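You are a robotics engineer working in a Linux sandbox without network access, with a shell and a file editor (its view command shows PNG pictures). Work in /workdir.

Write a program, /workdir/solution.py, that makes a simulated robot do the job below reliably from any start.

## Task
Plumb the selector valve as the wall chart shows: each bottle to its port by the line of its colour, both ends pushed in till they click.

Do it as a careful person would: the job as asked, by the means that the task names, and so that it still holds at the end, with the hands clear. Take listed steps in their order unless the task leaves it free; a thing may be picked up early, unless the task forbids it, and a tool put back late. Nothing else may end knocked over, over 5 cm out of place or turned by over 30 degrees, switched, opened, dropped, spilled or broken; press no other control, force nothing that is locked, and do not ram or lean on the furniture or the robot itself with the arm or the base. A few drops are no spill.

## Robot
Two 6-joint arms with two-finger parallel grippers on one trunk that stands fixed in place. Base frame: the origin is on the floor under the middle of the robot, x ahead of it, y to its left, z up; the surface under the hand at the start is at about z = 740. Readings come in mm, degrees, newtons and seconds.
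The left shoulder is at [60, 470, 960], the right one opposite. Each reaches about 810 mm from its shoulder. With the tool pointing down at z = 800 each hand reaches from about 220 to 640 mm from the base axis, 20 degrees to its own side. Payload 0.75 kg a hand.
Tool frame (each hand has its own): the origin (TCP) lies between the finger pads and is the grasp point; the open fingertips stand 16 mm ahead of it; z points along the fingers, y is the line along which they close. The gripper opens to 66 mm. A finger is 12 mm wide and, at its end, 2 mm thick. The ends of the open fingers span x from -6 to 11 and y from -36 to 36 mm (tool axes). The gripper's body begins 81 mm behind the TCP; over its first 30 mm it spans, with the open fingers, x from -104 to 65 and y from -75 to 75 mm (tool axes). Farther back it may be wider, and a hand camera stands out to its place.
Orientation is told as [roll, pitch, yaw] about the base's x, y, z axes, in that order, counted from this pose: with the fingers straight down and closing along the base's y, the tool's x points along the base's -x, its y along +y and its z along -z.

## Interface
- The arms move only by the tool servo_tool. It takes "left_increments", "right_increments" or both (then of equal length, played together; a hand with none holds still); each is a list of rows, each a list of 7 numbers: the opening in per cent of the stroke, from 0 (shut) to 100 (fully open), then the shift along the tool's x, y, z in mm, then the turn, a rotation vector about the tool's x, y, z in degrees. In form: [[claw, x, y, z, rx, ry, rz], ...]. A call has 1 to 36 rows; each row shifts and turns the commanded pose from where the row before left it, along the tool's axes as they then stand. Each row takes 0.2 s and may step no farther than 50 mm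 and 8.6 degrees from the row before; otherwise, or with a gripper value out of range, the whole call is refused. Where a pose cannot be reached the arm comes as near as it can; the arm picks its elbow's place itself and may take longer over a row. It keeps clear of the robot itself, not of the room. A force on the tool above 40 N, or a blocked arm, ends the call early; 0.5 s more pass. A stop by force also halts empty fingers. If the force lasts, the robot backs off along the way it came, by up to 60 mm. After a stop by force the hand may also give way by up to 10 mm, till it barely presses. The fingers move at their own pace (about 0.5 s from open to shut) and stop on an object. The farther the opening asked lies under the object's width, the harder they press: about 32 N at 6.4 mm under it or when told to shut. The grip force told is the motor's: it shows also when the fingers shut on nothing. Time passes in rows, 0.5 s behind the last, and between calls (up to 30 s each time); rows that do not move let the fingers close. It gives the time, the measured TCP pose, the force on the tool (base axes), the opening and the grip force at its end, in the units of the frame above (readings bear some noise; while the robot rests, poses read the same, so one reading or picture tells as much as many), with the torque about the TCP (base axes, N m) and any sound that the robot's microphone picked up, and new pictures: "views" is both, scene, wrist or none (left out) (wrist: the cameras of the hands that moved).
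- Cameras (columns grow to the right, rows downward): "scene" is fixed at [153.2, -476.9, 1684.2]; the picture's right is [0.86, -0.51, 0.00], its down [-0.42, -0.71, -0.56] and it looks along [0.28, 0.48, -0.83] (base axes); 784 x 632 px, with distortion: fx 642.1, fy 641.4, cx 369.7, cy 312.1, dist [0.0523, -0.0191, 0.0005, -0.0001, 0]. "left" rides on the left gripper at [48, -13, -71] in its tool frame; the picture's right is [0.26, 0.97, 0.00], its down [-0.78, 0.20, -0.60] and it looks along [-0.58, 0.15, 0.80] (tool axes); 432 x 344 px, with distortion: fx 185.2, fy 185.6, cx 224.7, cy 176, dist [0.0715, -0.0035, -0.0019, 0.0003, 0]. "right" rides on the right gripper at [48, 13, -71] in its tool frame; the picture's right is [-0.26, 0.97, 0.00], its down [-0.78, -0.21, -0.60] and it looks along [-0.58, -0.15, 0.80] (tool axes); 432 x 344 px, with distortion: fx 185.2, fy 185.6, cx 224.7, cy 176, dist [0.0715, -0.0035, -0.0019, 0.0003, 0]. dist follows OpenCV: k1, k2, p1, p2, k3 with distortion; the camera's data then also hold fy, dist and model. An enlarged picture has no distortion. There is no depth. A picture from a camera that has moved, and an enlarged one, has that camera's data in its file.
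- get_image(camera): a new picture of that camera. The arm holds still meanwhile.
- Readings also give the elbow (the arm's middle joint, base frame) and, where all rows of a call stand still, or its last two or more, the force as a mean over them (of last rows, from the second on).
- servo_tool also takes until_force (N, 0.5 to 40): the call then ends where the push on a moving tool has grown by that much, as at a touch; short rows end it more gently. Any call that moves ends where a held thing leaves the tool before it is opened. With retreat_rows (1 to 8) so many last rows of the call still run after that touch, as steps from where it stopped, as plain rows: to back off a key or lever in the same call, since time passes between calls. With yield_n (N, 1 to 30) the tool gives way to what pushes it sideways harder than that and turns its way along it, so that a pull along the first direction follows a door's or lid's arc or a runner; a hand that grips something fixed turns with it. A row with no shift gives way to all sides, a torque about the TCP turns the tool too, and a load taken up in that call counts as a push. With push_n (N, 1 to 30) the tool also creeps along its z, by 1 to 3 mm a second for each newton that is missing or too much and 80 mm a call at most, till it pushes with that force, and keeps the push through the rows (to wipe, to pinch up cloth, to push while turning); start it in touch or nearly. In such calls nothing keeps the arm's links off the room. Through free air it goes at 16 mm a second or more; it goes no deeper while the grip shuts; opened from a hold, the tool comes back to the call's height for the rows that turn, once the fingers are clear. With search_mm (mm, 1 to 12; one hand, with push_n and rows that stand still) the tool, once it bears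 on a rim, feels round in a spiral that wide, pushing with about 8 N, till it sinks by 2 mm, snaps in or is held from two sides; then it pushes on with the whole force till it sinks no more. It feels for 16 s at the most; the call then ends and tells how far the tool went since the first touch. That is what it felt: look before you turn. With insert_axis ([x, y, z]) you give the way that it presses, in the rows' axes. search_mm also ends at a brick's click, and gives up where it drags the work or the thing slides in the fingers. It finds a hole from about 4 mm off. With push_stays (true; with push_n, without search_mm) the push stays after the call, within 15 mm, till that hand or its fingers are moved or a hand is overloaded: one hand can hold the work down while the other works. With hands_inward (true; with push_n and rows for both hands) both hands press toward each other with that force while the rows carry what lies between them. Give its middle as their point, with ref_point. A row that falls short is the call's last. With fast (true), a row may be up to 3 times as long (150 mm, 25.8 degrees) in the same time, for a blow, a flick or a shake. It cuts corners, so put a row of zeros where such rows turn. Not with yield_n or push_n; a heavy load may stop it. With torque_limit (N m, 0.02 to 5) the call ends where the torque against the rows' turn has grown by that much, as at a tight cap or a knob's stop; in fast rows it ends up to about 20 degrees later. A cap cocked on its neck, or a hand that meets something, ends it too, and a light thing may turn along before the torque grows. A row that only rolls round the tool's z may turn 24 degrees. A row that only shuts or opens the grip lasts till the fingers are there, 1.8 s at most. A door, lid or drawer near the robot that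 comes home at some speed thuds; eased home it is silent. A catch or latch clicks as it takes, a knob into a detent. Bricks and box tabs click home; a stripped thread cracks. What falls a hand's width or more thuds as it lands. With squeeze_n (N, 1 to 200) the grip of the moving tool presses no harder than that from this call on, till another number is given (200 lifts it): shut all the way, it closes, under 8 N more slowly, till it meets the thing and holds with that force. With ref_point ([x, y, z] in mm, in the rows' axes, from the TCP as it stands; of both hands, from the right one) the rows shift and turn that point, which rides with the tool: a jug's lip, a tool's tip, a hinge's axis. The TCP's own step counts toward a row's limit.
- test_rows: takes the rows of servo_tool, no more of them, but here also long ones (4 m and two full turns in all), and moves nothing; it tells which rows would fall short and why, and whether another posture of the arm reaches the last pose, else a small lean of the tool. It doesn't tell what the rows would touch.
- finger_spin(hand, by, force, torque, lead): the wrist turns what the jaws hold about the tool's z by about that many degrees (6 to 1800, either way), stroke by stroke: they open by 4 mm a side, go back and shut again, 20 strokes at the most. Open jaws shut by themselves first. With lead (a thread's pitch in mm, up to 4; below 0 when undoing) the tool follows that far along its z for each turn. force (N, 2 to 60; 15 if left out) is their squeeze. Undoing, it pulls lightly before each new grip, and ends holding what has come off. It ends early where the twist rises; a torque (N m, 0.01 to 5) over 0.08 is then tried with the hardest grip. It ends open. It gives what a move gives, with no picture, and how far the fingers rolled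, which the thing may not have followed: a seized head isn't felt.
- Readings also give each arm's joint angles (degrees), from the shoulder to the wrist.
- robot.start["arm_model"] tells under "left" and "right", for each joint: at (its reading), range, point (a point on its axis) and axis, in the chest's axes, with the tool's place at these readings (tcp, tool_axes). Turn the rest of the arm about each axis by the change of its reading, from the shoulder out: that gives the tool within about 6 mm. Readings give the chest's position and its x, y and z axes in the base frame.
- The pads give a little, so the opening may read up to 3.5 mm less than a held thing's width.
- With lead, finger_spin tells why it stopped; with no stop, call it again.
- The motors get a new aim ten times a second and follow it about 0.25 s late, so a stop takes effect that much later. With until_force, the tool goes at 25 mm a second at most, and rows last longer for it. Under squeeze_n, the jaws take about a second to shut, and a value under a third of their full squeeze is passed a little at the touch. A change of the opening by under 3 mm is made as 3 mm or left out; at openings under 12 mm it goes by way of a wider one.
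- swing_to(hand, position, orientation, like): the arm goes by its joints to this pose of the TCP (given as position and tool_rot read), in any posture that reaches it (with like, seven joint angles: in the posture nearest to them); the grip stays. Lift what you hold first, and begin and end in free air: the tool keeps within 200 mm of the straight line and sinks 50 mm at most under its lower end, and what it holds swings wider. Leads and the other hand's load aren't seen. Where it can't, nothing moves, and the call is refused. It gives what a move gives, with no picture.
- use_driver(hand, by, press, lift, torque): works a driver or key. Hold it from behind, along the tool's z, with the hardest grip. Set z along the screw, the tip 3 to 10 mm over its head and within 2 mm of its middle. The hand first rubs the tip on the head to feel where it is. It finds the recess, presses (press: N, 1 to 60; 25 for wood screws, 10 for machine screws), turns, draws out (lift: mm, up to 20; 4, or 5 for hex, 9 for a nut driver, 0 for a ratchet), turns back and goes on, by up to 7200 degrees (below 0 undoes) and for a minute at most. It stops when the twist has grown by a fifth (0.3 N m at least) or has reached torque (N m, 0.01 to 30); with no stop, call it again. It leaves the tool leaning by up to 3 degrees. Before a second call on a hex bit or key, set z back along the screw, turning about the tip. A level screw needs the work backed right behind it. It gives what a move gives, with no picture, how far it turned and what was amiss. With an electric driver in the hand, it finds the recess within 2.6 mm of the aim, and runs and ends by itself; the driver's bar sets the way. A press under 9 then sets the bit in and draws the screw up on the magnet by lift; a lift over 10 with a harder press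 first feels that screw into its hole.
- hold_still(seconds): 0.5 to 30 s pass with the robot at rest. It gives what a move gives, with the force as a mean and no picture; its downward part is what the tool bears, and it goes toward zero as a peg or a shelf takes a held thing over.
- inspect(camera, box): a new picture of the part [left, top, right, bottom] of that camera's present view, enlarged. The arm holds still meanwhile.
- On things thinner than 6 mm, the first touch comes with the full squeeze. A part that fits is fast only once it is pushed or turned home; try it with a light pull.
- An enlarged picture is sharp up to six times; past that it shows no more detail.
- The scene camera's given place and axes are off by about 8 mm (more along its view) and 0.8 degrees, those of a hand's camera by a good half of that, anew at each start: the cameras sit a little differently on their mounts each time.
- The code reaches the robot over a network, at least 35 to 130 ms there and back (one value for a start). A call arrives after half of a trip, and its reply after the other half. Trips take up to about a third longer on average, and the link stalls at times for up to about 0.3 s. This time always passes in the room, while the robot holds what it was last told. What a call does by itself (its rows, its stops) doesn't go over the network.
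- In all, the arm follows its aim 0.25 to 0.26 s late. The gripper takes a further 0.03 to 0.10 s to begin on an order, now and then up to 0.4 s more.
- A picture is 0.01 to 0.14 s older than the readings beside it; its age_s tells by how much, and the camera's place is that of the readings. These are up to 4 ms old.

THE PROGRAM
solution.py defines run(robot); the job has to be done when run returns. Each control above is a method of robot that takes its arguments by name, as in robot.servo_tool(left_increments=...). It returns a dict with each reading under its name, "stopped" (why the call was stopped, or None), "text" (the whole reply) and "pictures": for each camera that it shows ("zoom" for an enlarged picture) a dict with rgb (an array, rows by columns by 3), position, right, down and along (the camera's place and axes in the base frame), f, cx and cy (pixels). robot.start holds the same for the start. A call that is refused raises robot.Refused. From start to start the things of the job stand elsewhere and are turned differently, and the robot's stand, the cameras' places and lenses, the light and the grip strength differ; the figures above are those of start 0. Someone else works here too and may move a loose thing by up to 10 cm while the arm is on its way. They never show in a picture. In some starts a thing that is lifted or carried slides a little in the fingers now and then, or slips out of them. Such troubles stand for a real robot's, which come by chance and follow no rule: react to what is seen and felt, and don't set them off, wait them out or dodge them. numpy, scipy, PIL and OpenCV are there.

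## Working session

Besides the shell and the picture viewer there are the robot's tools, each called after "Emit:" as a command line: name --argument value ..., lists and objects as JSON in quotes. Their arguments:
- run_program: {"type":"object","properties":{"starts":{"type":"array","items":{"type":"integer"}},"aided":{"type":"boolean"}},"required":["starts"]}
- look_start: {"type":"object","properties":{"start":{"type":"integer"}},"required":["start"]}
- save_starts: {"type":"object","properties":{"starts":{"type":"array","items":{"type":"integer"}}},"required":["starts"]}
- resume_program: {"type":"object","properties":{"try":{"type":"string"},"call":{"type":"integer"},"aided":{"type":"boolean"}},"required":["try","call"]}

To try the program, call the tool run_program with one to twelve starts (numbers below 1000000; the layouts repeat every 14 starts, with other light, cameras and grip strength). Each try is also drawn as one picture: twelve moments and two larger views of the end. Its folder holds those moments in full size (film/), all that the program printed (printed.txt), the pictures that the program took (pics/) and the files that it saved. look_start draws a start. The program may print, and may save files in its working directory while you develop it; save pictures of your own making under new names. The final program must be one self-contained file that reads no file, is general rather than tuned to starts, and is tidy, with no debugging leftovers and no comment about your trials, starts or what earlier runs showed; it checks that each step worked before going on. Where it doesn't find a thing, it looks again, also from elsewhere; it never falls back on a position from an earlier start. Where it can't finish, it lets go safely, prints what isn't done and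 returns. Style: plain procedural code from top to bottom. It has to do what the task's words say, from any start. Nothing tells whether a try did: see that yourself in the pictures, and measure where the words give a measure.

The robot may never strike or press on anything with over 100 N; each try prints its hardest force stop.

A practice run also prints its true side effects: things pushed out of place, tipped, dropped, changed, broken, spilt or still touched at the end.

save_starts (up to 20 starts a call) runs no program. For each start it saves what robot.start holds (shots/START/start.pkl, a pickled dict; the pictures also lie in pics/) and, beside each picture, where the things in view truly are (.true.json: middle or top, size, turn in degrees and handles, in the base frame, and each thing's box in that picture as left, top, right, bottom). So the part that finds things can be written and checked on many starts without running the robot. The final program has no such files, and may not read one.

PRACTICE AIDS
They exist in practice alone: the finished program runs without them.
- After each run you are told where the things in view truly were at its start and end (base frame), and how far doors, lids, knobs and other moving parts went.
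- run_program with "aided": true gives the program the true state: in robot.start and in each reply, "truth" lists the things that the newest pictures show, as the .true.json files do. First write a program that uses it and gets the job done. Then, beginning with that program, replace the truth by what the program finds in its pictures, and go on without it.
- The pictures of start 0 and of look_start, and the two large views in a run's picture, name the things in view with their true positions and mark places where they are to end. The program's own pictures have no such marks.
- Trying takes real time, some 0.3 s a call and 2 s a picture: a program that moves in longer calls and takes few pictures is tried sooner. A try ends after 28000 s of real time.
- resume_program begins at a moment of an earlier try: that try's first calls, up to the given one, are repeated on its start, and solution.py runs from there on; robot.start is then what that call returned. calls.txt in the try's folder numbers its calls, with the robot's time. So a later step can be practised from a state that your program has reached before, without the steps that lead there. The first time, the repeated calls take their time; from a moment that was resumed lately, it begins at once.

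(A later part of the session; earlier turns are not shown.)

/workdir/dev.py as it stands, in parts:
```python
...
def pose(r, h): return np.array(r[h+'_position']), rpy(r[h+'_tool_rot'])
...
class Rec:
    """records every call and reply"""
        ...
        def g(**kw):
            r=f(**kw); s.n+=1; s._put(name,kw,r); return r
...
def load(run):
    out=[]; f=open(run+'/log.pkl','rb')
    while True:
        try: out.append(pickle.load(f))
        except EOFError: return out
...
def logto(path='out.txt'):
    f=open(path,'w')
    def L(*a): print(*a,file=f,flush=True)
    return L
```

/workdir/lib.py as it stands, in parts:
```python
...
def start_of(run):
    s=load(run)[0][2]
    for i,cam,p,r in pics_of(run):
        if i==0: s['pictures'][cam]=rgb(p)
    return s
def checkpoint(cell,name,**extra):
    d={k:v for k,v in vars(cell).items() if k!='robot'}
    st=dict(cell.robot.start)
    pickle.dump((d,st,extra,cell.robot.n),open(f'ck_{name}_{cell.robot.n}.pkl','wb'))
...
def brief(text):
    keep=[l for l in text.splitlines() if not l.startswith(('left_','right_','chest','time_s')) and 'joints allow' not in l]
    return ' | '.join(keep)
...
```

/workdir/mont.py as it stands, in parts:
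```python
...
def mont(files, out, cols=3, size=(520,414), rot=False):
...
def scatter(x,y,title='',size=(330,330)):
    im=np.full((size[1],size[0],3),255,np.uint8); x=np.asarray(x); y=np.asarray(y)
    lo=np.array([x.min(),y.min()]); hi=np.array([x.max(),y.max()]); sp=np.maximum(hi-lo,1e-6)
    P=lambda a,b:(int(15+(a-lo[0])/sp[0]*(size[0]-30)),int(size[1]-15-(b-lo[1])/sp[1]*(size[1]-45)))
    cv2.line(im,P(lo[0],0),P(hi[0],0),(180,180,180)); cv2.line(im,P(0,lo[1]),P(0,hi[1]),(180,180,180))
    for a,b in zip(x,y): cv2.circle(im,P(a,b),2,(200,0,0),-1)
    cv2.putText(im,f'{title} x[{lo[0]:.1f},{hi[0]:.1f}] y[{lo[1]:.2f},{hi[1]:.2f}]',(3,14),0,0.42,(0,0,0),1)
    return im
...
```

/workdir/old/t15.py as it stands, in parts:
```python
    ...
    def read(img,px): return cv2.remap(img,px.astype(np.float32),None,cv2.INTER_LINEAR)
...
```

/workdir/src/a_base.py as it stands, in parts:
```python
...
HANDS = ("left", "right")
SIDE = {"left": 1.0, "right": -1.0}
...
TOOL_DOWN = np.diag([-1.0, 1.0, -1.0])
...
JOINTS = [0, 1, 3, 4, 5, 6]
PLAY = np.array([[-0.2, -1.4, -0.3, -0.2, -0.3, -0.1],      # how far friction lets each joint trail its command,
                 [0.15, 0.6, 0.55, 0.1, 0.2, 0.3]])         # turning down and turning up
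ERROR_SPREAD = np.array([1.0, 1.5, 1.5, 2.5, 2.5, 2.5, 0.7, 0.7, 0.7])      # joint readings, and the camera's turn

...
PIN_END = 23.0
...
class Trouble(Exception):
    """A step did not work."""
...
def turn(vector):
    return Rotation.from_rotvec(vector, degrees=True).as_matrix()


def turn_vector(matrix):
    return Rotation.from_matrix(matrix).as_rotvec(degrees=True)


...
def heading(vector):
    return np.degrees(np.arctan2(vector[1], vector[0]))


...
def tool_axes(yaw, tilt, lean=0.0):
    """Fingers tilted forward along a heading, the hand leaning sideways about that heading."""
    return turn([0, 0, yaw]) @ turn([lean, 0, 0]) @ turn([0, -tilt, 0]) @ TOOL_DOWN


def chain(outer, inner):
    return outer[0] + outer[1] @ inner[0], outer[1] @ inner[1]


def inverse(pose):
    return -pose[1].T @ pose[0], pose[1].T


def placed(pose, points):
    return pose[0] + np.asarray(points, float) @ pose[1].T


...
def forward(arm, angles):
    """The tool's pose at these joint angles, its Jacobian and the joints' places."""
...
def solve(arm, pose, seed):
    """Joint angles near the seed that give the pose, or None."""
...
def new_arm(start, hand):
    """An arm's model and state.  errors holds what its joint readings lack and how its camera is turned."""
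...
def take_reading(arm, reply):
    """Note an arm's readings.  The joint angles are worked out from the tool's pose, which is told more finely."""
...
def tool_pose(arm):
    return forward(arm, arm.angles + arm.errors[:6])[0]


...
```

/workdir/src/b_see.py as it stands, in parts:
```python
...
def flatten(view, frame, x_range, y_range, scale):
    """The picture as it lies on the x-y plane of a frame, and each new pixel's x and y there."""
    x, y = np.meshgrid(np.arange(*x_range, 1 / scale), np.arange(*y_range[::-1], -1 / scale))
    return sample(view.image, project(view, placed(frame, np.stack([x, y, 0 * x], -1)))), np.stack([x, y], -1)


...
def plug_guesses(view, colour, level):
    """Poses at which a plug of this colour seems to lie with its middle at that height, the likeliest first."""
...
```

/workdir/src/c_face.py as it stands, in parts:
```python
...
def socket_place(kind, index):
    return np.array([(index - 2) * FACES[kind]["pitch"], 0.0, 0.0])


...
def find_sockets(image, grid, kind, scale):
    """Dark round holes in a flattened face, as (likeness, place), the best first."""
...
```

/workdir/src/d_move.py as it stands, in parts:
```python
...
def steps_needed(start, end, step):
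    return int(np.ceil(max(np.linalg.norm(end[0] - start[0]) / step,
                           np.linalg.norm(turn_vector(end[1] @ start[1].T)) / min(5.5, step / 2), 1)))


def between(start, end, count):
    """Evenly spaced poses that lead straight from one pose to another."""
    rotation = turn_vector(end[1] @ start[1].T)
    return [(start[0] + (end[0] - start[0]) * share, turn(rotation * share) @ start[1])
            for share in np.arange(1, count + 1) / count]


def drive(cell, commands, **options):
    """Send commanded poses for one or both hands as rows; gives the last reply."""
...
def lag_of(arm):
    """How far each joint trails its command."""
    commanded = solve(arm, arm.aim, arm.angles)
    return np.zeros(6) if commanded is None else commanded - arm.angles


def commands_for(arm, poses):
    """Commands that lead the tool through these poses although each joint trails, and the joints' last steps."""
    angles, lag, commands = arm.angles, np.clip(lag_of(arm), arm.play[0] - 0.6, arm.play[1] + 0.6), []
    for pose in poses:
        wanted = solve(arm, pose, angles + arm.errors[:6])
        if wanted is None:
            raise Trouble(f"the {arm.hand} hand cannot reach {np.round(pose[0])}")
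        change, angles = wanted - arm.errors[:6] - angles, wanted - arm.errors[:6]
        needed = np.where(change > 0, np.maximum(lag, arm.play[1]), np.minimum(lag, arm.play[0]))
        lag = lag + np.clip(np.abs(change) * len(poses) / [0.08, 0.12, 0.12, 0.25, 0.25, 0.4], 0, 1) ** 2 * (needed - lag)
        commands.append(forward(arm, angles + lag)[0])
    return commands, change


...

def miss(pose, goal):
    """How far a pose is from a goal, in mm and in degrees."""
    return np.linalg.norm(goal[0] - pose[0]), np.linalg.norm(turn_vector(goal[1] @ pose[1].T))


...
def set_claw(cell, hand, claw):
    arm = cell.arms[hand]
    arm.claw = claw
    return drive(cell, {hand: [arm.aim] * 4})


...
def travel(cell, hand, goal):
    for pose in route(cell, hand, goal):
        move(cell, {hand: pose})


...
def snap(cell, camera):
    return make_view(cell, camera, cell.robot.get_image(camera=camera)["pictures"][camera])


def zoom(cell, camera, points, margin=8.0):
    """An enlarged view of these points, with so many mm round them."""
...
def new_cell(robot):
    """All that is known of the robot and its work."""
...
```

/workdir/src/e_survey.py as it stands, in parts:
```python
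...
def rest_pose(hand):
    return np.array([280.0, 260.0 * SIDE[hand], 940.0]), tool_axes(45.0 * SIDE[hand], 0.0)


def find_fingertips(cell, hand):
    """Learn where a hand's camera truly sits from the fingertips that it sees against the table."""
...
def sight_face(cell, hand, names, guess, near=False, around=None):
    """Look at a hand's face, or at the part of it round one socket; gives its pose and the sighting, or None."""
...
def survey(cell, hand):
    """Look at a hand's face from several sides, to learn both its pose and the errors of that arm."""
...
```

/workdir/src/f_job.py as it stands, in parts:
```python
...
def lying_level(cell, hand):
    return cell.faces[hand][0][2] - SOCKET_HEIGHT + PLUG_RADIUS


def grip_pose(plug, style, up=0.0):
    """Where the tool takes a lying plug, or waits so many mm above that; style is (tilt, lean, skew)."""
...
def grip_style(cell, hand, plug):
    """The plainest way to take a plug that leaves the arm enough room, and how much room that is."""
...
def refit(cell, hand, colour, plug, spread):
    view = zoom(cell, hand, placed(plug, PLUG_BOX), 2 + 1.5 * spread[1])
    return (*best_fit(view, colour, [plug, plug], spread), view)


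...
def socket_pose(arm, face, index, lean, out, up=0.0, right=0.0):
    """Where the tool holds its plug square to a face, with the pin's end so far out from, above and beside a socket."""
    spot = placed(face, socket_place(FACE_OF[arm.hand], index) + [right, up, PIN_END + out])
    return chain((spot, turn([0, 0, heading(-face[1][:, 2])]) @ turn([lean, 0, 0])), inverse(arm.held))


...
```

View /workdir/view/m.png

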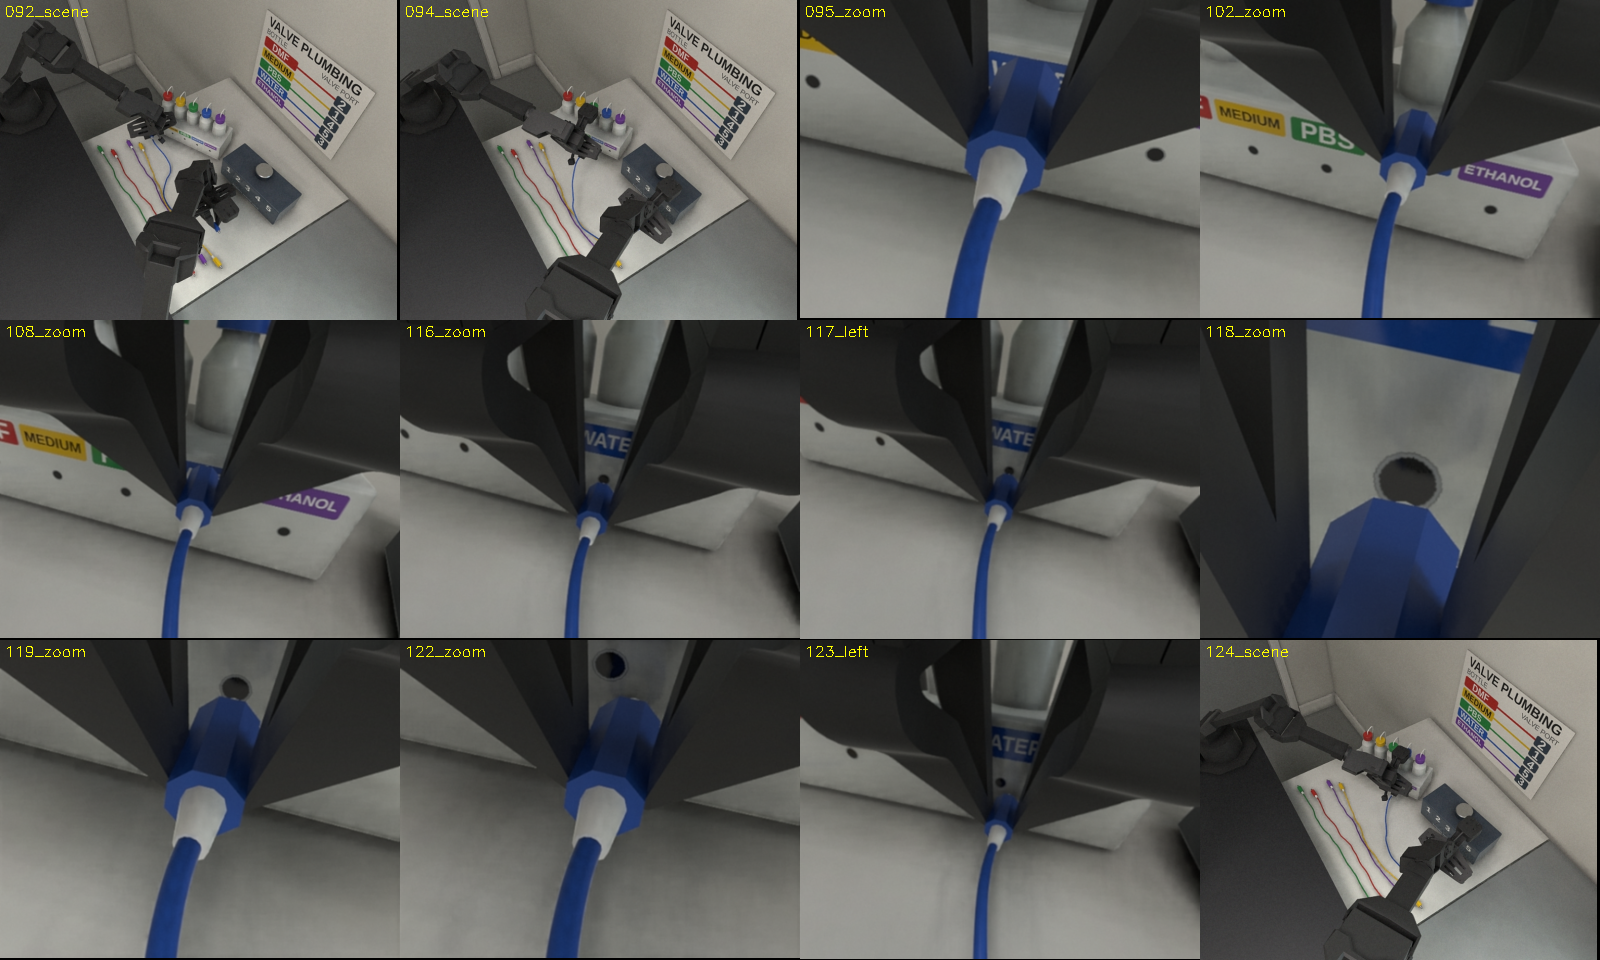

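```bash
cd /workdir && cat > u3.py <<'E'
from lib import *
from mont import mont, scatter
def trace(runs):
    log=load(runs[0])
    for r in runs[1:]: log+=load(r)[1:]
    s=log[0][2]; s=start_of(runs[0]); arms={h:new_arm(s,h) for h in HANDS}; out={h:[] for h in HANDS}
    for n,(name,kw,r) in enumerate(log[1:],1):
        if name!='servo_tool': continue
        for h,a in arms.items():
            q0=a.angles.copy(); take_reading(a,r); rows=kw.get(h+'_increments')
            for row in rows or []: a.aim=chain(a.aim,(np.array(row[1:4]),turn(row[4:])))
            if not rows: continue
            _,J,_=forward(a,a.angles); J=J.copy(); J[:3]=np.degrees(J[:3])/1000
            F=np.r_[r.get(h+'_mean force',r[h+'_contact_force']),r[h+'_torque']]; F[:3]=r[h+'_contact_force']
            out[h].append((n,a.angles.copy(),a.angles-q0,lag_of(a),-J.T@F,'push_n' in kw,F))
    return out
if __name__=='__main__':
    out=trace(['runs/012_start0','runs/013_start0']); ims=[]
    for h in HANDS:
        O=[o for o in out[h] if o[0]<102]; lag=np.array([o[3] for o in O]); tau=np.array([o[4] for o in O])
        for j in range(6):
            k,b=np.polyfit(lag[:,j],tau[:,j],1); print(h,j,'K Nm/deg',round(k,3),'zero lag',round(-b/k,3),'res',np.std(tau[:,j]-k*lag[:,j]-b).round(3))
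            ims.append(scatter(lag[:,j],tau[:,j],f'{h[0]}{j}',(265,265)))
    mont(ims,'view/m.png',6,(265,265))
    for o in out['left'][-22:]: print(o[0],o[1],'d',o[2],'lag',o[3],'tau',o[4])
E
rm -f view/m.png; python3 u3.py
```

```text
left 0 K Nm/deg 0.836 zero lag 0.21 res 0.627
left 1 K Nm/deg 0.03 zero lag 4.318 res 0.78
left 2 K Nm/deg 1.186 zero lag 0.412 res 1.408
left 3 K Nm/deg 0.003 zero lag 15.688 res 0.173
left 4 K Nm/deg -0.596 zero lag 0.091 res 1.307
left 5 K Nm/deg 0.038 zero lag 0.44 res 0.021
right 0 K Nm/deg 0.557 zero lag -0.14 res 0.309
right 1 K Nm/deg 0.119 zero lag 0.175 res 0.615
right 2 K Nm/deg 2.65 zero lag -0.006 res 0.693
right 3 K Nm/deg 0.059 zero lag 0.093 res 0.156
right 4 K Nm/deg -0.142 zero lag 0.302 res 0.714
right 5 K Nm/deg -0.01 zero lag 0.182 res 0.025
58 [ 46.42  43.43  87.08 -23.08  69.56 133.53] d [-0.22  0.01 -0.18 -0.12 -0.03  0.32] lag [-0.13 -1.44 -0.03 -0.39 -0.15  0.7 ] tau [-0.26 -0.79 -0.6  -0.34  0.04 -0.01]
59 [ 46.4   43.3   87.25 -23.13  69.46 133.81] d [-0.02 -0.14  0.18 -0.04 -0.1   0.28] lag [-0.08 -1.45  0.44 -0.37 -0.02  0.39] tau [-0.68 -0.43  1.39 -0.12  1.26 -0.03]
61 [ 46.4   43.23  87.28 -23.08  69.52 133.87] d [-0.   -0.06  0.03  0.04  0.06  0.06] lag [-0.08 -1.38  0.41 -0.41 -0.08  0.33] tau [-0.43  0.32  1.45  0.08  0.91 -0.03]
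74 [ 50.05  42.15  75.56 -20.8   82.83 132.02] d [  3.66  -0.67 -11.98   2.37  13.42  -1.9 ] lag [ 0.02  0.41 -0.15  0.02 -0.17 -0.14] tau [ 0.34 -0.67 -1.94 -0.23 -1.13 -0.02]
78 [ 58.    55.92  40.48 -26.52  85.37  84.27] d [  7.94  13.77 -35.09  -5.72   2.54 -47.75] lag [ 0.09  0.14  0.71 -0.02 -0.69  0.28] tau [ 1.05 -0.53 -2.12 -0.06 -2.19 -0.06]
81 [ 53.93  55.85  42.1  -25.94  81.17  81.18] d [-4.07 -0.07  1.62  0.58 -4.19 -3.09] lag [-0.09 -2.04  0.31 -0.17 -0.29  0.02] tau [-1.06 -0.27  1.05 -0.17  1.42  0.01]
82 [ 53.9   55.47  41.94 -25.87  81.41  80.83] d [-0.02 -0.38 -0.16  0.07  0.23 -0.35] lag [ 0.03 -2.26 -0.24 -0.44  0.    0.36] tau [-0.48 -1.29 -0.57 -0.36  0.11 -0.02]
83 [ 53.91  55.42  40.7  -25.9   82.2   80.84] d [ 0.01 -0.05 -1.24 -0.03  0.8   0.01] lag [ 0.14 -2.58  0.76 -0.62 -0.62  0.82] tau [-0.17 -1.69 -1.05 -0.33 -0.15  0.04]
84 [ 53.9   54.71  41.99 -26.44  81.12  81.63] d [-0.02 -0.71  1.29 -0.54 -1.09  0.79] lag [ 0.21 -2.08  0.48 -0.26 -0.16  0.37] tau [-0.59 -0.32  0.63 -0.1   1.01  0.01]
85 [ 54.17  55.63  40.96 -26.28  82.05  81.16] d [ 0.27  0.92 -1.02  0.16  0.93 -0.47] lag [ 0.01  0.    0.88  0.09 -0.64  0.03] tau [ 0.93 -1.1  -1.84 -0.03 -1.53 -0.03]
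87 [ 52.22  58.56  42.4  -26.18  77.33  81.62] d [-1.95  2.93  1.43  0.09 -4.72  0.46] lag [-0.17 -0.33  1.5  -0.4  -0.77  0.47] tau [-0.41  1.19  1.31  0.12  0.77 -0.01]
88 [ 52.2   58.47  42.67 -26.33  77.25  81.54] d [-0.02 -0.09  0.28 -0.15 -0.08 -0.08] lag [-0.19 -2.51  1.74 -0.48 -0.82  0.48] tau [-0.47 -0.18  1.06 -0.06  1.38 -0.02]
89 [ 52.12  58.16  42.95 -26.41  77.13  81.49] d [-0.07 -0.31  0.28 -0.08 -0.12 -0.05] lag [-0.15 -2.77  1.69 -0.46 -0.76  0.55] tau [-1.13  0.24  2.25 -0.    2.41  0.01]
90 [ 52.12  57.68  43.48 -26.4   77.03  81.59] d [-0.   -0.49  0.53  0.01 -0.09  0.1 ] lag [-0.01 -2.48  1.23 -0.46 -0.58  0.52] tau [-1.65  1.03  2.76 -0.02  2.58  0.03]
92 [ 51.95  60.67  44.51 -26.86  73.16  83.3 ] d [-0.17  2.99  1.04 -0.45 -3.87  1.71] lag [-0.21  0.3   0.93 -0.55 -0.41  0.33] tau [-0.62  1.24  0.95  0.04  0.33  0.02]
93 [ 51.9   61.2   43.73 -26.94  73.45  83.17] d [-0.05  0.54 -0.79 -0.08  0.29 -0.12] lag [-0.23 -0.06  0.77 -0.56 -0.54  0.17] tau [ 0.99 -0.97 -2.3  -0.15 -2.04 -0.02]
94 [ 51.85  61.29  43.56 -26.98  73.81  82.93] d [-0.05  0.09 -0.16 -0.04  0.36 -0.24] lag [-0.21 -2.6   1.8  -0.53 -1.03  0.32] tau [-0.12 -0.93  0.11 -0.13  0.71 -0.02]
95 [ 51.83  61.2   43.7  -26.97  73.65  82.93] d [-0.02 -0.09  0.14  0.01 -0.15 -0.  ] lag [-0.13 -2.95  2.3  -0.49 -1.35  0.51] tau [-0.61  0.45  1.98  0.1   1.91  0.  ]
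96 [ 51.83  60.61  45.01 -27.24  72.56  83.07] d [ 0.   -0.59  1.3  -0.27 -1.09  0.14] lag [ 0.   -2.55  1.08 -0.19 -0.53  0.53] tau [-1.23  0.8   2.6   0.08  2.39 -0.01]
97 [ 51.83  60.92  43.94 -26.56  73.2   83.31] d [-0.01  0.3  -1.07  0.69  0.64  0.24] lag [ 0.09  0.02  0.64 -0.41 -0.34  0.31] tau [ 0.6  -1.62 -2.5  -0.24 -1.84 -0.  ]
102 [ 50.45  63.86  39.28 -24.19  73.81  77.93] d [-1.38  2.94 -4.66  2.37  0.61 -5.38] lag [ 1.46 -2.93  5.3  -2.78 -0.95  5.69] tau [-7.23 -2.58 -3.34 -2.78 -2.08  0.04]
106 [ 50.41  63.8   39.34 -24.07  73.75  77.95] d [-0.04 -0.06  0.07  0.12 -0.06  0.02] lag [ 1.5  -2.87  5.23 -2.9  -0.89  5.67] tau [-7.61 -3.4  -3.51 -3.04 -1.78  0.01]
```

View /workdir/view/m.png

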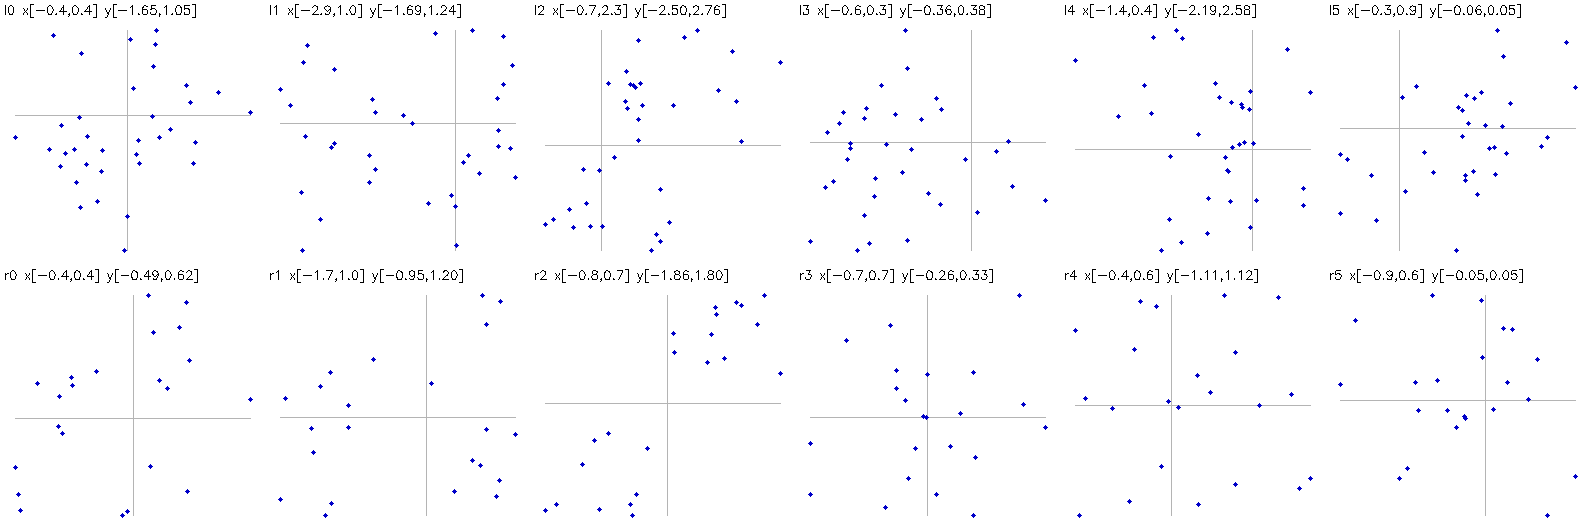

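```bash
cd /workdir && cat > solution.py <<'E'
import sys; sys.path.insert(0,'/workdir')
from lib import *
def swing_to(cell,h,pose):
    a=cell.arms[h]; q=solve(a,pose,a.angles)
    r=cell.robot.swing_to(hand=h,position=[float(x) for x in pose[0]],orientation=[float(x) for x in Rotation.from_matrix(pose[1]@TOOL_DOWN).as_euler('xyz',degrees=True)],like=[float(x) for x in np.insert(q,2,0)])
    for b in cell.arms.values(): take_reading(b,r)
    a.aim=pose; return r
def run(robot):
    robot=Rec(robot); L=logto(); cell=new_cell(robot)
    for h in HANDS: r=swing_to(cell,h,rest_pose(h)); L(brief(r['text']),lag_of(cell.arms[h]),r['time_s'])
    for h in HANDS:
        a=cell.arms[h]; S=SIDE[h]
        for k,(p,yaw) in enumerate((((280,250,850),80),((400,200,850),80),((430,60,870),20),((440,150,870),0),((420,290,870),-10),((280,250,850),80))):
            P=(np.array(p)*[1,S,1.],tool_axes(S*yaw,25))
            drive(cell,{h:between(a.aim,P,steps_needed(a.aim,P,25))}); q=solve(a,P,a.angles); L(h,p,q)
            for sign in (1,-1,1,-1):
                q0=solve(a,a.aim,a.angles); q1=q+sign*np.array([1,1.5,1.5,1,1,1])*[1,1,1,1,1,1]
                r=drive(cell,{h:[forward(a,q0+(q1-q0)*s)[0] for s in (0.2,0.4,0.6,0.8,1,1,1)]}); l=lag_of(a); L('   ',sign,l,a.force,r[h+'_torque'])
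            r=drive(cell,{h:[a.aim]*10}); L('    rest',lag_of(a))
        swing_to(cell,h,rest_pose(h))
E
```

```text
(no output)
```

Emit:
run_program --starts '[0]' --aided true

```text
start 0: the program ran to its end; ended at 161 s after 76 calls; force stops 0; side effects: none; picture: runs/014_start0/film.png
truly, at the start (base frame, mm): green line middle [237.0, 9.0, 743.0]; green connector middle [227.0, 250.0, 747.0], turned -2.0 degrees; red line middle [272.0, -30.0, 743.0]; red connector middle [261.0, 210.0, 747.0], turned -10.0 degrees; red connector middle [283.0, -271.0, 747.0], turned -3.0 degrees; purple line middle [327.0, -22.0, 743.0]; purple connector middle [325.0, 219.0, 747.0], turned -7.0 degrees; purple connector middle [328.0, -263.0, 747.0], turned -4.0 degrees; yellow line middle [358.0, -55.0, 743.0]; yellow connector middle [356.0, 186.0, 747.0], turned -7.0 degrees; yellow connector middle [359.0, -295.0, 747.0], turned -6.0 degrees; blue line middle [395.0, -23.0, 743.0]; blue connector middle [392.0, 218.0, 747.0], turned -5.0 degrees; blue connector middle [397.0, -263.0, 747.0], turned -6.0 degrees; bottle station middle [538.0, 138.0, 826.0], turned -62.0 degrees; selector valve middle [601.0, -161.0, 797.0], turned -83.0 degrees
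truly, at the end (base frame, mm): green line middle [237.0, 9.0, 743.0]; green connector middle [227.0, 250.0, 747.0], turned -2.0 degrees; green connector middle [247.0, -232.0, 747.0], turned -6.0 degrees; red line middle [272.0, -30.0, 743.0]; red connector middle [261.0, 210.0, 747.0], turned -10.0 degrees; red connector middle [283.0, -271.0, 747.0], turned -3.0 degrees; purple line middle [327.0, -22.0, 743.0]; purple connector middle [325.0, 219.0, 747.0], turned -7.0 degrees; purple connector middle [328.0, -263.0, 747.0], turned -4.0 degrees; yellow line middle [358.0, -55.0, 743.0]; yellow connector middle [356.0, 186.0, 747.0], turned -7.0 degrees; yellow connector middle [359.0, -295.0, 747.0], turned -6.0 degrees; blue line middle [395.0, -23.0, 743.0]; blue connector middle [392.0, 218.0, 747.0], turned -5.0 degrees; blue connector middle [397.0, -263.0, 747.0], turned -6.0 degrees; bottle station middle [538.0, 138.0, 826.0], turned -62.0 degrees
```

```bash
cd /workdir && cat runs/014_start0/out.txt
```

```text
 [-0.05 -1.76  0.24 -0.05 -0.18  0.57] 1.8
 [ 0.26 -1.74  0.16  0.06 -0.11  0.43] 3.2
left (280, 250, 850) [ 55.88  16.49 115.26 -18.49  67.81 145.84]
    1 [ 0.06 -0.07  0.04  0.22  0.53  0.06] [ 0.8 -0.3  1.7] [-0.11, -0.05, -0.04]
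    -1 [-0.08 -2.18 -0.66 -0.11 -0.2  -0.37] [-0.1  0.8 -2.3] [0.06, 0.04, 0.04]
    1 [ 0.38  0.31 -0.11  0.14  0.38  0.53] [ 1.  -0.7  2.7] [-0.04, 0.01, -0.04]
    -1 [-0.1  -1.94 -0.89 -0.18  0.11 -0.27] [ 0.2  0.2 -3.2] [0.08, 0.08, 0.1]
    rest [-0.02 -1.79 -0.71 -0.18  0.07 -0.19]
left (400, 200, 850) [ 47.34  34.    84.77 -20.07  77.75 134.47]
    1 [ 0.25 -0.13  0.04  0.16  0.16  0.32] [ 1.  -0.8  1.2] [-0.05, -0.03, -0.05]
    -1 [-0.29 -2.66 -0.69 -0.16 -0.28 -0.38] [-1.  -0.3 -2.7] [0.04, 0.07, 0.04]
    1 [ 0.29 -0.18  0.2   0.02  0.22  0.25] [ 0.2 -1.4  1.2] [-0.01, -0.05, -0.09]
    -1 [-0.2  -2.7  -0.72 -0.07  0.01 -0.17] [ 0.1 -0.1 -1.5] [0.09, 0.1, 0.04]
    rest [-0.18 -2.59 -0.62 -0.05  0.01 -0.17]
left (430, 60, 870) [ 56.49  41.11  67.52 -26.36  67.47  85.86]
    1 [ 0.16 -0.5   0.24 -0.01  0.17 -0.02] [ 0.8 -1.1  0.2] [-0.09, -0.05, -0.05]
    -1 [-0.14 -2.6  -1.29 -0.31  0.15 -0.32] [-0.7 -0.8 -2.4] [0.09, 0.05, 0.09]
    1 [ 0.26 -0.39  0.15  0.02 -0.02  0.26] [-0.3  0.2 -0.5] [-0.1, -0.01, -0.06]
    -1 [-0.28 -2.82 -0.87 -0.1  -0.42 -0.36] [-0.9 -0.6 -3.5] [0.12, 0.07, 0.08]
    rest [-0.27 -2.69 -0.83 -0.04 -0.3  -0.4 ]
left (440, 150, 870) [ 47.28  24.75  96.69 -26.4   44.18  64.03]
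    1 [ 0.18 -0.81 -0.09  0.01  0.34  0.02] [ 1.1 -0.6 -0.5] [-0.03, -0.04, -0.05]
    -1 [-0.08 -2.37 -0.79 -0.18 -0.08  0.18] [ 1.  -1.1 -1.7] [0.13, 0.06, 0.03]
    1 [ 0.29 -0.06  0.01  0.    0.2   0.18] [ 0.9 -1.2  1.8] [-0.08, -0.09, -0.09]
    -1 [ 0.06 -2.41 -0.95 -0.41  0.1   0.5 ] [ 0.3  0.1 -2.3] [0.03, 0.02, 0.01]
    rest [ 0.07 -2.34 -0.85 -0.34  0.18  0.43]
left (420, 290, 870) [ 30.86   7.42 124.08 -19.77  26.36  36.88]
    1 [ 0.1  -0.23 -0.12  0.3   0.25  0.14] [ 0.9 -0.2  0.7] [-0.07, -0.09, -0.03]
    -1 [-0.08 -1.99 -1.02 -0.43  0.08  0.03] [ 0.4 -1.2 -3.6] [0.07, 0.13, 0.06]
    1 [ 0.02 -0.36  0.29  0.4   0.25 -0.27] [ 0.5 -0.4  1.6] [-0.03, -0.07, -0.05]
    -1 [-0.07 -1.95 -1.16  0.02  0.3  -0.29] [-0.2 -0.1 -3.3] [0.05, 0.11, 0.08]
    rest [-0.1  -1.88 -0.98  0.13  0.23 -0.38]
left (280, 250, 850) [ 55.88  16.49 115.26 -18.49  67.81 145.84]
    1 [ 0.15 -0.18  0.17  0.13  0.46  0.09] [ 0.7 -0.4  1.7] [-0.15, -0.04, -0.09]
    -1 [ 0.01 -2.41 -0.58  0.03 -0.22 -0.03] [-0.6 -0.1 -3.2] [0.08, 0.08, 0.06]
    1 [ 0.39 -0.17  0.15  0.1   0.43  0.4 ] [ 1.3 -0.4  1.7] [-0.13, -0.07, -0.02]
    -1 [-0.02 -2.39 -0.62  0.04  0.04 -0.15] [-0.6  0.7 -1.8] [0.1, 0.07, 0.06]
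    rest [ 0.03 -2.27 -0.56  0.05  0.14 -0.16]
right (280, 250, 850) [ 55.88  16.49 115.24 -18.49  67.83 145.83]
    1 [ 0.11 -0.06  0.02  0.26  0.43  0.18] [ 0.1 -0.1  0.9] [0.13, -0.09, 0.06]
    -1 [-0.17 -1.86 -0.91 -0.15 -0.05 -0.32] [-0.8  0.7 -2.5] [-0.11, 0.07, -0.06]
    1 [ 0.35 -0.09  0.07  0.17  0.48  0.34] [0.2 0.4 1.3] [0.05, -0.05, 0.04]
    -1 [-0.16 -2.15 -0.57 -0.04 -0.13  0.02] [-0.6  1.  -3.2] [-0.05, 0.1, -0.07]
    rest [-0.11 -1.98 -0.52 -0.04 -0.07  0.04]
right (400, 200, 850) [ 47.34  34.    84.75 -20.07  77.78 134.46]
    1 [ 0.27 -0.08  0.07  0.05  0.4   0.49] [ 0.  -0.4  1. ] [0.08, -0.1, 0.07]
    -1 [-0.15 -2.5  -0.69 -0.3  -0.12  0.  ] [-0.1 -0.3 -3. ] [-0.07, 0.1, -0.07]
    1 [ 0.06 -0.26  0.21  0.12  0.13 -0.1 ] [0.6 0.5 1.7] [-0.01, -0.03, 0.08]
    -1 [-0.05 -2.57 -0.74 -0.32 -0.19  0.06] [-0.8 -0.8 -2.4] [-0.03, 0.03, -0.05]
    rest [ 0.01 -2.5  -0.54 -0.29 -0.24  0.11]
right (430, 60, 870) [ 56.49  41.11  67.51 -26.36  67.49  85.85]
    1 [ 0.09 -0.43  0.2  -0.02  0.12 -0.07] [-0.1 -1.   1.3] [0.1, -0.05, 0.04]
    -1 [-0.17 -2.78 -0.85 -0.25 -0.14 -0.18] [-0.3  0.9 -2.5] [-0.09, 0.06, -0.02]
    1 [ 0.09 -0.32 -0.35  0.17  0.56 -0.23] [ 0.4 -0.9  1.4] [0.07, -0.03, 0.06]
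    -1 [-0.21 -3.12 -0.38 -0.15 -0.47 -0.19] [-0.3  0.4 -3. ] [-0.06, 0.09, -0.08]
    rest [-0.15 -2.98 -0.34 -0.2  -0.39 -0.22]
right (440, 150, 870) [ 47.28  24.74  96.69 -26.4   44.19  64.02]
    1 [ 0.25 -0.77 -0.09  0.04  0.5   0.17] [0.4 1.2 0.3] [0.04, -0.04, 0.06]
    -1 [-0.23 -2.26 -0.92 -0.13  0.11 -0.  ] [-0.9 -0.9 -3. ] [-0.02, 0.03, -0.06]
    1 [ 0.35 -0.04 -0.06 -0.04  0.38  0.52] [0.1 0.1 2.2] [0.06, -0.08, 0.04]
    -1 [-0.06 -2.43 -0.57 -0.46 -0.17  0.46] [ 0.6  0.4 -2.3] [-0.05, 0.06, -0.04]
    rest [-0.03 -2.39 -0.42 -0.47 -0.23  0.45]
right (420, 290, 870) [ 30.85   7.4  124.09 -19.76  26.37  36.85]
    1 [ 0.29 -0.5  -0.01  0.07  0.25  0.13] [1.6 0.1 0.3] [0.09, -0.07, 0.07]
    -1 [-0.11 -1.83 -0.64 -0.67 -0.47  0.58] [ 0.8 -0.1 -2.4] [-0.03, 0.06, -0.03]
    1 [ 0.23 -0.14  0.11  0.62  0.26 -0.35] [0.6 0.  1.4] [0.08, -0.08, 0.05]
    -1 [-0.1  -2.11 -0.67 -0.27 -0.24  0.18] [ 0.2 -0.4 -2.1] [-0.01, 0.07, -0.02]
    rest [-0.07 -2.06 -0.56 -0.24 -0.18  0.11]
right (280, 250, 850) [ 55.88  16.49 115.24 -18.49  67.83 145.83]
    1 [ 0.21 -0.26  0.15  0.25  0.25  0.23] [0.4 1.2 2. ] [0.06, -0.04, 0.03]
    -1 [-0.05 -2.11 -0.83 -0.18  0.08 -0.26] [ 0.   0.4 -3.1] [-0.07, 0.03, -0.08]
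    1 [ 0.2  -0.14  0.02  0.17  0.45  0.17] [1.7 0.6 0.2] [0.13, -0.09, 0.06]
    -1 [-0.05 -2.31 -0.64 -0.07 -0.07 -0.12] [-0.6  0.7 -2.8] [-0.07, 0.03, -0.05]
    rest [-0.02 -2.19 -0.6  -0.06  0.03 -0.14]
```

```bash
cd /workdir && python3 - <<'E'
a=open('src/a_base.py').read()
i=a.index('PLAY = np.array'); j=a.index('ERROR_SPREAD')
a=a[:i]+'''PLAY = np.array([[-0.12, -1.8, -0.7, -0.18, -0.1, -0.15],      # how far friction and weight let each joint trail its command,
                 [0.2, -0.25, 0.05, 0.12, 0.28, 0.18]])        # turning down and turning up
'''+a[j:]
open('src/a_base.py','w').write(a)
d=open('src/d_move.py').read()
i=d.index('def commands_for'); j=d.index('def miss')
d=d[:i]+'''def play_at(arm, angles):
    """How far the joints trail when turning down and up; the shoulder trails the more the farther it is lowered."""
    return arm.play - np.outer([0.022, 0.0], [0, angles[1], 0, 0, 0, 0])


def commands_for(arm, poses):
    """Commands that lead the tool through these poses although each joint trails, and the joints' last steps."""
    angles, commands = arm.angles, []
    lag = np.clip(lag_of(arm), *(play_at(arm, angles) + [[-0.6], [0.6]]))
    for pose in poses:
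        wanted = solve(arm, pose, angles + arm.errors[:6])
        if wanted is None:
            raise Trouble(f"the {arm.hand} hand cannot reach {np.round(pose[0])}")
        change, angles = wanted - arm.errors[:6] - angles, wanted - arm.errors[:6]
        down, up = play_at(arm, angles)
        needed = np.where(change > 0, np.maximum(lag, up), np.minimum(lag, down))
        lag = lag + np.clip(np.abs(change) * len(poses) / [0.08, 0.12, 0.12, 0.25, 0.25, 0.4], 0, 1) ** 2 * (needed - lag)
        commands.append(forward(arm, angles + lag)[0])
    return commands, change


def move(cell, goals, step=25.0):
    """Move one or both hands straight to their goals, and learn from it how far the joints trail."""
    arms = [cell.arms[hand] for hand in goals]
    count = max(steps_needed(tool_pose(arm), goals[arm.hand], step) for arm in arms)
    plans = {arm.hand: commands_for(arm, between(tool_pose(arm), goals[arm.hand], count)) for arm in arms}
    reply = drive(cell, {hand: commands + 2 * commands[-1:] for hand, (commands, _) in plans.items()})
    if reply["stopped"]:
        raise Trouble(f"a move was stopped: {reply['stopped']}")
    for arm in arms:
        change, surplus = plans[arm.hand][1], lag_of(arm) - play_at(arm, arm.angles)
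        learnt = arm.play + 0.25 * surplus * [change < -0.15, change > 0.15]
        arm.play = np.clip(learnt, PLAY - 0.6, PLAY + 0.6)
    return reply


def swing_to(cell, hand, pose):
    """Go to a pose by the joints, after which the arm's command is known exactly."""
    arm = cell.arms[hand]
    arm.aim = commands_for(arm, [pose])[0][0]
    like = np.insert(solve(arm, arm.aim, arm.angles), 2, 0.0)
    orientation = Rotation.from_matrix(arm.aim[1] @ TOOL_DOWN).as_euler("xyz", degrees=True)
    reply = cell.robot.swing_to(hand=hand, position=arm.aim[0].tolist(), orientation=orientation.tolist(), like=like.tolist())
    for arm in cell.arms.values():
        take_reading(arm, reply)


'''+d[j:]
open('src/d_move.py','w').write(d)
E
cat > solution.py <<'E'
import sys; sys.path.insert(0,'/workdir')
from lib import *
def run(robot):
    robot=Rec(robot); L=logto(); cell=new_cell(robot); cell.names['right']=[1,2,3,4,5]
    for h in HANDS: swing_to(cell,h,rest_pose(h))
    for h in HANDS:
        a=cell.arms[h]
        find_fingertips(cell,h); L(robot.n,h,a.camera_shift)
        survey(cell,h); L(robot.n,h,len(a.sightings),a.errors,cell.faces[h][0],heading(-cell.faces[h][1][:,2]),a.play)
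        travel(cell,h,rest_pose(h))
    checkpoint(cell,'surveyed')
    found={}; colour='blue'; IDX=dict(left=3,right=4)
    def Settle(h,goal,w):
        a=cell.arms[h]; out=[]
        for _ in range(6):
            d,an=miss(tool_pose(a),goal)
            if d<w and an<0.5+0.5*w: break
            move(cell,{h:goal},15); out.append((tool_pose(a)[0]-goal[0]).round(1))
        L(robot.n,'  settle',*out,a.force)
    for h in HANDS:
        a=cell.arms[h]
        travel(cell,h,(np.array([330,200*SIDE[h],900.]),tool_axes(80*SIDE[h],-5)))
        v=snap(cell,h); g=plug_guesses(v,colour,lying_level(cell,h)-10)
        found[h,colour],q,_=refit(cell,h,colour,g[0],LYING_SPREAD*[2,1.5,1.5,2,1,1,2])
    for h in HANDS:
        a=cell.arms[h]; plug=found[h,colour]; style=grip_style(cell,h,plug); L(h,'style',style)
        a.claw=50
        travel(cell,h,grip_pose(plug,style,55))
        for up in (12,0):
            plug,q,v=refit(cell,h,colour,plug,LYING_SPREAD); L(robot.n,' plug',plug[0],turn_vector(plug[1]@turn([0,0,-heading(plug[1][:,0])])),round(q,2),'level',lying_level(cell,h))
            if up==0: a.claw=36
            Settle(h,grip_pose(plug,style,up),2 if up else 0.8)
        plug,q,v=refit(cell,h,colour,plug,LYING_SPREAD*0.5); L(robot.n,' plug',plug[0],round(q,2),chain(inverse(v.tool),plug)[0])
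        r=set_claw(cell,h,0); L(a.gap,r[h+'_grasp_force'])
        rel=chain(inverse(v.tool),plug); a.held=(rel[0]*[1,0,1],turn([0,style[0]-180,0]))
    move(cell,{h:(tool_pose(cell.arms[h])[0]+[0,-25*SIDE[h],60],tool_pose(cell.arms[h])[1]) for h in HANDS},12)
    lean=dict(left=-15,right=0)
    move(cell,{h:socket_pose(cell.arms[h],cell.faces[h],IDX[h],lean[h],70,70) for h in HANDS},15)
    h='left'; a=cell.arms[h]; face=cell.faces[h]; i=IDX[h]
    def hand_check():
        plug,q,v=refit(cell,h,colour,chain(tool_pose(a),a.held),HELD_SPREAD); a.held=chain(inverse(v.tool),plug); L(robot.n,'held',a.held[0],turn_vector(a.held[1]),round(q,2),a.gap)
    hand_check()
    for out,up in ((30,70),(14,35),(14,0)):
        goal=socket_pose(a,face,i,lean[h],out,up); Settle(h,goal,3 if up else 2)
        f=sight_face(cell,h,cell.names[h],face,True,i)
        if f: L(robot.n,'face moved',chain(inverse(face),f[0])[0],turn_vector(face[1].T@f[0][1]),len(f[1][1])); face=f[0]
        else: L('no face')
    s=placed(face,socket_place('station',i)); v=zoom(cell,h,[s],15)
    image,grid=flatten(v,(s,face[1]),(-15,15),(-15,15),3.0); L('  sockets',[(round(float(q),2),p) for q,p in find_sockets(image,grid,'station',3.0)])
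    checkpoint(cell,'pre',face=face,lean=lean)
    def show(r):
        rel=chain(inverse((s,face[1])),chain(tool_pose(a),a.held)); L(robot.n,'pin at',rel[0]-[0,0,PIN_END],a.force@face[1],'lag',lag_of(a),r['stopped'],brief(r['text']))
    for out in (10,7,5,3,2,1,0,-2,-4): show(move(cell,{h:socket_pose(a,face,i,lean[h],out)},4))
    v=zoom(cell,h,[s],15)
    for k in range(14):
        r=drive(cell,{h:[(a.aim[0]-2*face[1][:,2],a.aim[1])]*3}); show(r)
        if r['stopped'] or a.force@face[1][:,2]>32 or 'click' in r['text']: break
    v=zoom(cell,h,[s],15); hand_check(); snap(cell,'scene')
    checkpoint(cell,'in',face=face,lean=lean)
E
```

```text
(no output)
```

Emit:
run_program --starts '[0]' --aided true

```text
start 0: the program ran to its end; ended at 124 s after 101 calls; force stops 0; side effects: ln blue line a is still touched; ln blue line b is still touched; picture: runs/015_start0/film.png
truly, at the start (base frame, mm): green line middle [237.0, 9.0, 743.0]; green connector middle [227.0, 250.0, 747.0], turned -2.0 degrees; red line middle [272.0, -30.0, 743.0]; red connector middle [261.0, 210.0, 747.0], turned -10.0 degrees; red connector middle [283.0, -271.0, 747.0], turned -3.0 degrees; purple line middle [327.0, -22.0, 743.0]; purple connector middle [325.0, 219.0, 747.0], turned -7.0 degrees; purple connector middle [328.0, -263.0, 747.0], turned -4.0 degrees; yellow line middle [358.0, -55.0, 743.0]; yellow connector middle [356.0, 186.0, 747.0], turned -7.0 degrees; yellow connector middle [359.0, -295.0, 747.0], turned -6.0 degrees; blue line middle [395.0, -23.0, 743.0]; blue connector middle [392.0, 218.0, 747.0], turned -5.0 degrees; blue connector middle [397.0, -263.0, 747.0], turned -6.0 degrees; bottle station middle [538.0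, 138.0, 826.0], turned -62.0 degrees; selector valve middle [601.0, -161.0, 797.0], turned -83.0 degrees
truly, at the end (base frame, mm): green line middle [237.0, 9.0, 743.0]; green connector middle [227.0, 250.0, 747.0], turned -2.0 degrees; red line middle [272.0, -30.0, 743.0]; red connector middle [261.0, 210.0, 747.0], turned -10.0 degrees; purple line middle [322.0, -22.0, 743.0]; purple connector middle [325.0, 219.0, 747.0], turned 11.0 degrees; yellow line middle [338.0, -57.0, 743.0]; yellow connector middle [356.0, 182.0, 747.0], turned -12.0 degrees; yellow connector middle [359.0, -295.0, 747.0], turned 2.0 degrees; blue line middle [408.0, -127.0, 780.0]; blue connector middle [502.0, 60.0, 776.0], turned -25.0 degrees; blue connector middle [478.0, -266.0, 859.0], turned -39.0 degrees; bottle station middle [539.0, 138.0, 826.0], turned -62.0 degrees; selector valve middle [601.0, -161.0, 797.0], turned -83.0 degrees
```

```bash
cd /workdir && cat runs/015_start0/out.txt; ls runs/015_start0; rm -f view/m.png; python3 mont.py 4 400 $(ls runs/015_start0/pics/*.png | tail -8)
```

```text
4 left [-0.67  7.04  2.4 ]
17 left 5 [-0.    0.1  -0.4   1.17 -2.98  3.96 -1.17  0.03 -0.18] [505.92 106.63 785.  ] 27.98329436823832 [[-0.1  -1.75 -0.84 -0.4  -0.12 -0.2 ]
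 [ 0.17 -0.19  0.03  0.07  0.15  0.25]]
20 right [-7.19 -3.35  3.14]
35 right 6 [ 0.   -0.77 -1.58  2.8   1.23 -1.15  0.31 -1.01 -0.05] [ 556.55 -151.86  794.68] 9.117810577218455 [[-0.09 -1.84 -0.78 -0.29 -0.17 -0.21]
 [ 0.26 -0.21 -0.02  0.3   0.32  0.29]]
left style (25, 0, -10)
44  plug [405.73 212.1  750.1 ] [ 0.02 -0.65 -0.  ] 1.71 level 759.4952688715084
45   settle [ 0.6 -0.2 -0.2] [ 1.9 -2.   1.8]
46  plug [405.01 211.2  749.92] [-0.33 -1.2   0.  ] 1.73 level 759.4952688715084
52   settle [-0.8  0.7 -0.6] [ 1.5 -1.7  0.5] [ 1.6 -1.3  0.4] [0.2 0.3 1.4] [ 0.2 -0.8  1.5] [ 0.7 -0.9 -1.5] [-4.5  3.   1.9]
53  plug [404.74 210.59 749.66] 1.69 [ 1.03  1.75 11.66]
12.2 31.8
right style (25, 0, 0)
56  plug [ 400.65 -249.5   758.79] [ 0.84 -0.49 -0.  ] 1.77 level 769.1765426721536
57   settle [0.5 0.2 0.8] [0.2 0.8 2.2]
58  plug [ 400.89 -248.99  758.04] [ 0.7 -0.6 -0. ] 1.76 level 769.1765426721536
62   settle [ 0.5 -0.5 -0.6] [1.2 2.6 2.1] [-0.   1.1 -0.6] [ 0.2 -0.4 -0.5] [ 1.7  1.9 -1.9]
63  plug [ 401.17 -248.22  757.88] 1.73 [ 2.84 -0.32 12.  ]
12.2 31.8
67 held [-1.33  0.06 11.23] [  -0.46 -158.79   -0.99] 1.72 12.2
68   settle [ 0.9 -0.5 -1.4] [-4.8  5.2  0.6]
69 face moved [-1.41 -0.96  1.32] [ 0.11  0.01 -0.14] 3
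70   settle [ 0.2  0.7 -0.7] [ 0.2 -1.8  1.2]
no face
72   settle [-0.2  1.1 -1.5] [0.  0.1 1.5]
no face
  sockets [(0.97, array([ 0.54, -1.53]))]
75 pin at [-0.23 -1.07 10.62] [-6.31  1.49  1.63] lag [-0.26 -0.37 -0.79  0.07 -0.24 -0.51] None 
76 pin at [-1.09 -0.71  5.58] [-6.97  1.29  1.39] lag [-0.1  -0.3  -1.02  0.1   0.04 -0.03] None 
77 pin at [0.73 0.65 4.71] [-7.2   0.99  1.61] lag [-0.15 -0.31 -0.94  0.33  0.11 -0.13] None 
78 pin at [0.99 0.74 2.86] [-2.2  0.5  0.3] lag [-0.09 -0.5  -0.33 -0.11 -0.32 -0.05] None 
79 pin at [ 0.81 -0.33  2.42] [ 9.19 -2.28 -0.44] lag [-0.14 -3.05  0.35 -0.41 -0.24  0.04] None 
80 pin at [ 0.82 -0.21  2.41] [11.64 -3.77  0.07] lag [-0.25 -3.08  0.36 -0.53 -0.07  0.22] None 
81 pin at [0.49 0.35 2.12] [ 4.67 -7.09  1.7 ] lag [-0.46 -2.97 -0.12 -0.59 -0.21  0.58] None 
82 pin at [1.75 1.28 0.95] [-14.1    4.48   8.81] lag [-0.78 -0.46 -0.32 -0.66 -0.69 -0.16] None 
83 pin at [1.93 0.21 0.93] [-3.32  7.81  8.76] lag [-1.31 -0.49  0.31 -0.5  -0.72 -0.71] None 
85 pin at [ 2.04 -0.06  0.98] [-4.02  7.41  8.16] lag [-1.5  -0.34 -0.06 -0.4  -0.46 -0.92] None 
86 pin at [ 2.06 -0.24  0.98] [-5.27  7.31  9.65] lag [-1.66 -0.24 -0.25 -0.52 -0.42 -0.77] None 
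87 pin at [ 1.89 -0.54  0.88] [-7.56  7.8   9.91] lag [-1.81 -0.15 -0.46 -0.61 -0.4  -0.72] None 
88 pin at [ 2.04 -0.73  0.83] [-8.9   8.1  11.57] lag [-1.97 -0.07 -0.64 -0.68 -0.34 -0.78] None 
89 pin at [ 2.05 -0.91  0.83] [-10.41   7.8   12.92] lag [-2.13  0.04 -0.88 -0.75 -0.25 -0.85] None 
90 pin at [ 2.24 -0.9   0.69] [-14.35   7.    15.24] lag [-2.29  0.11 -0.99 -0.82 -0.28 -0.99] None 
91 pin at [ 2.19 -1.39 -2.71] [-14.14   6.59  13.77] lag [-2.15 -0.02 -0.83 -0.87 -0.33 -0.72] None 
92 pin at [ 2.34 -1.47 -2.75] [-14.46   7.89  13.94] lag [-2.32  0.1  -1.07 -0.9  -0.22 -1.01] None 
93 pin at [ 2.53 -1.86 -2.89] [-14.39   7.8   16.58] lag [-2.44  0.11 -1.1  -1.14 -0.29 -0.83] None 
94 pin at [ 2.64 -2.85 -3.07] [-17.17   7.69  16.69] lag [-2.61  0.13 -1.35 -1.05 -0.11 -1.02] None 
95 pin at [ 2.92 -3.56 -3.39] [-16.93   7.1   17.95] lag [-2.73  0.06 -1.29 -1.28 -0.22 -0.93] None 
96 pin at [ 3.4  -5.08 -3.47] [-17.3    8.5   18.43] lag [-2.91 -0.15 -1.15 -1.32 -0.33 -1.11] None 
97 pin at [ 3.47 -5.36 -3.56] [-16.02   7.1   19.45] lag [-3.03 -0.05 -1.36 -1.52 -0.26 -1.07] None 
98 pin at [ 3.79 -6.26 -3.97] [-18.29   6.5   20.51] lag [-3.16 -0.15 -1.31 -1.6  -0.34 -1.09] None 
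100 held [-1.13  0.36  9.23] [  -2.61 -170.88   -2.34] 1.69 12.2
calls.txt
ck_in_101.pkl
ck_pre_74.pkl
ck_surveyed_36.pkl
film
film.png
log.pkl
out.txt
pics
printed.txt
solution.py
```

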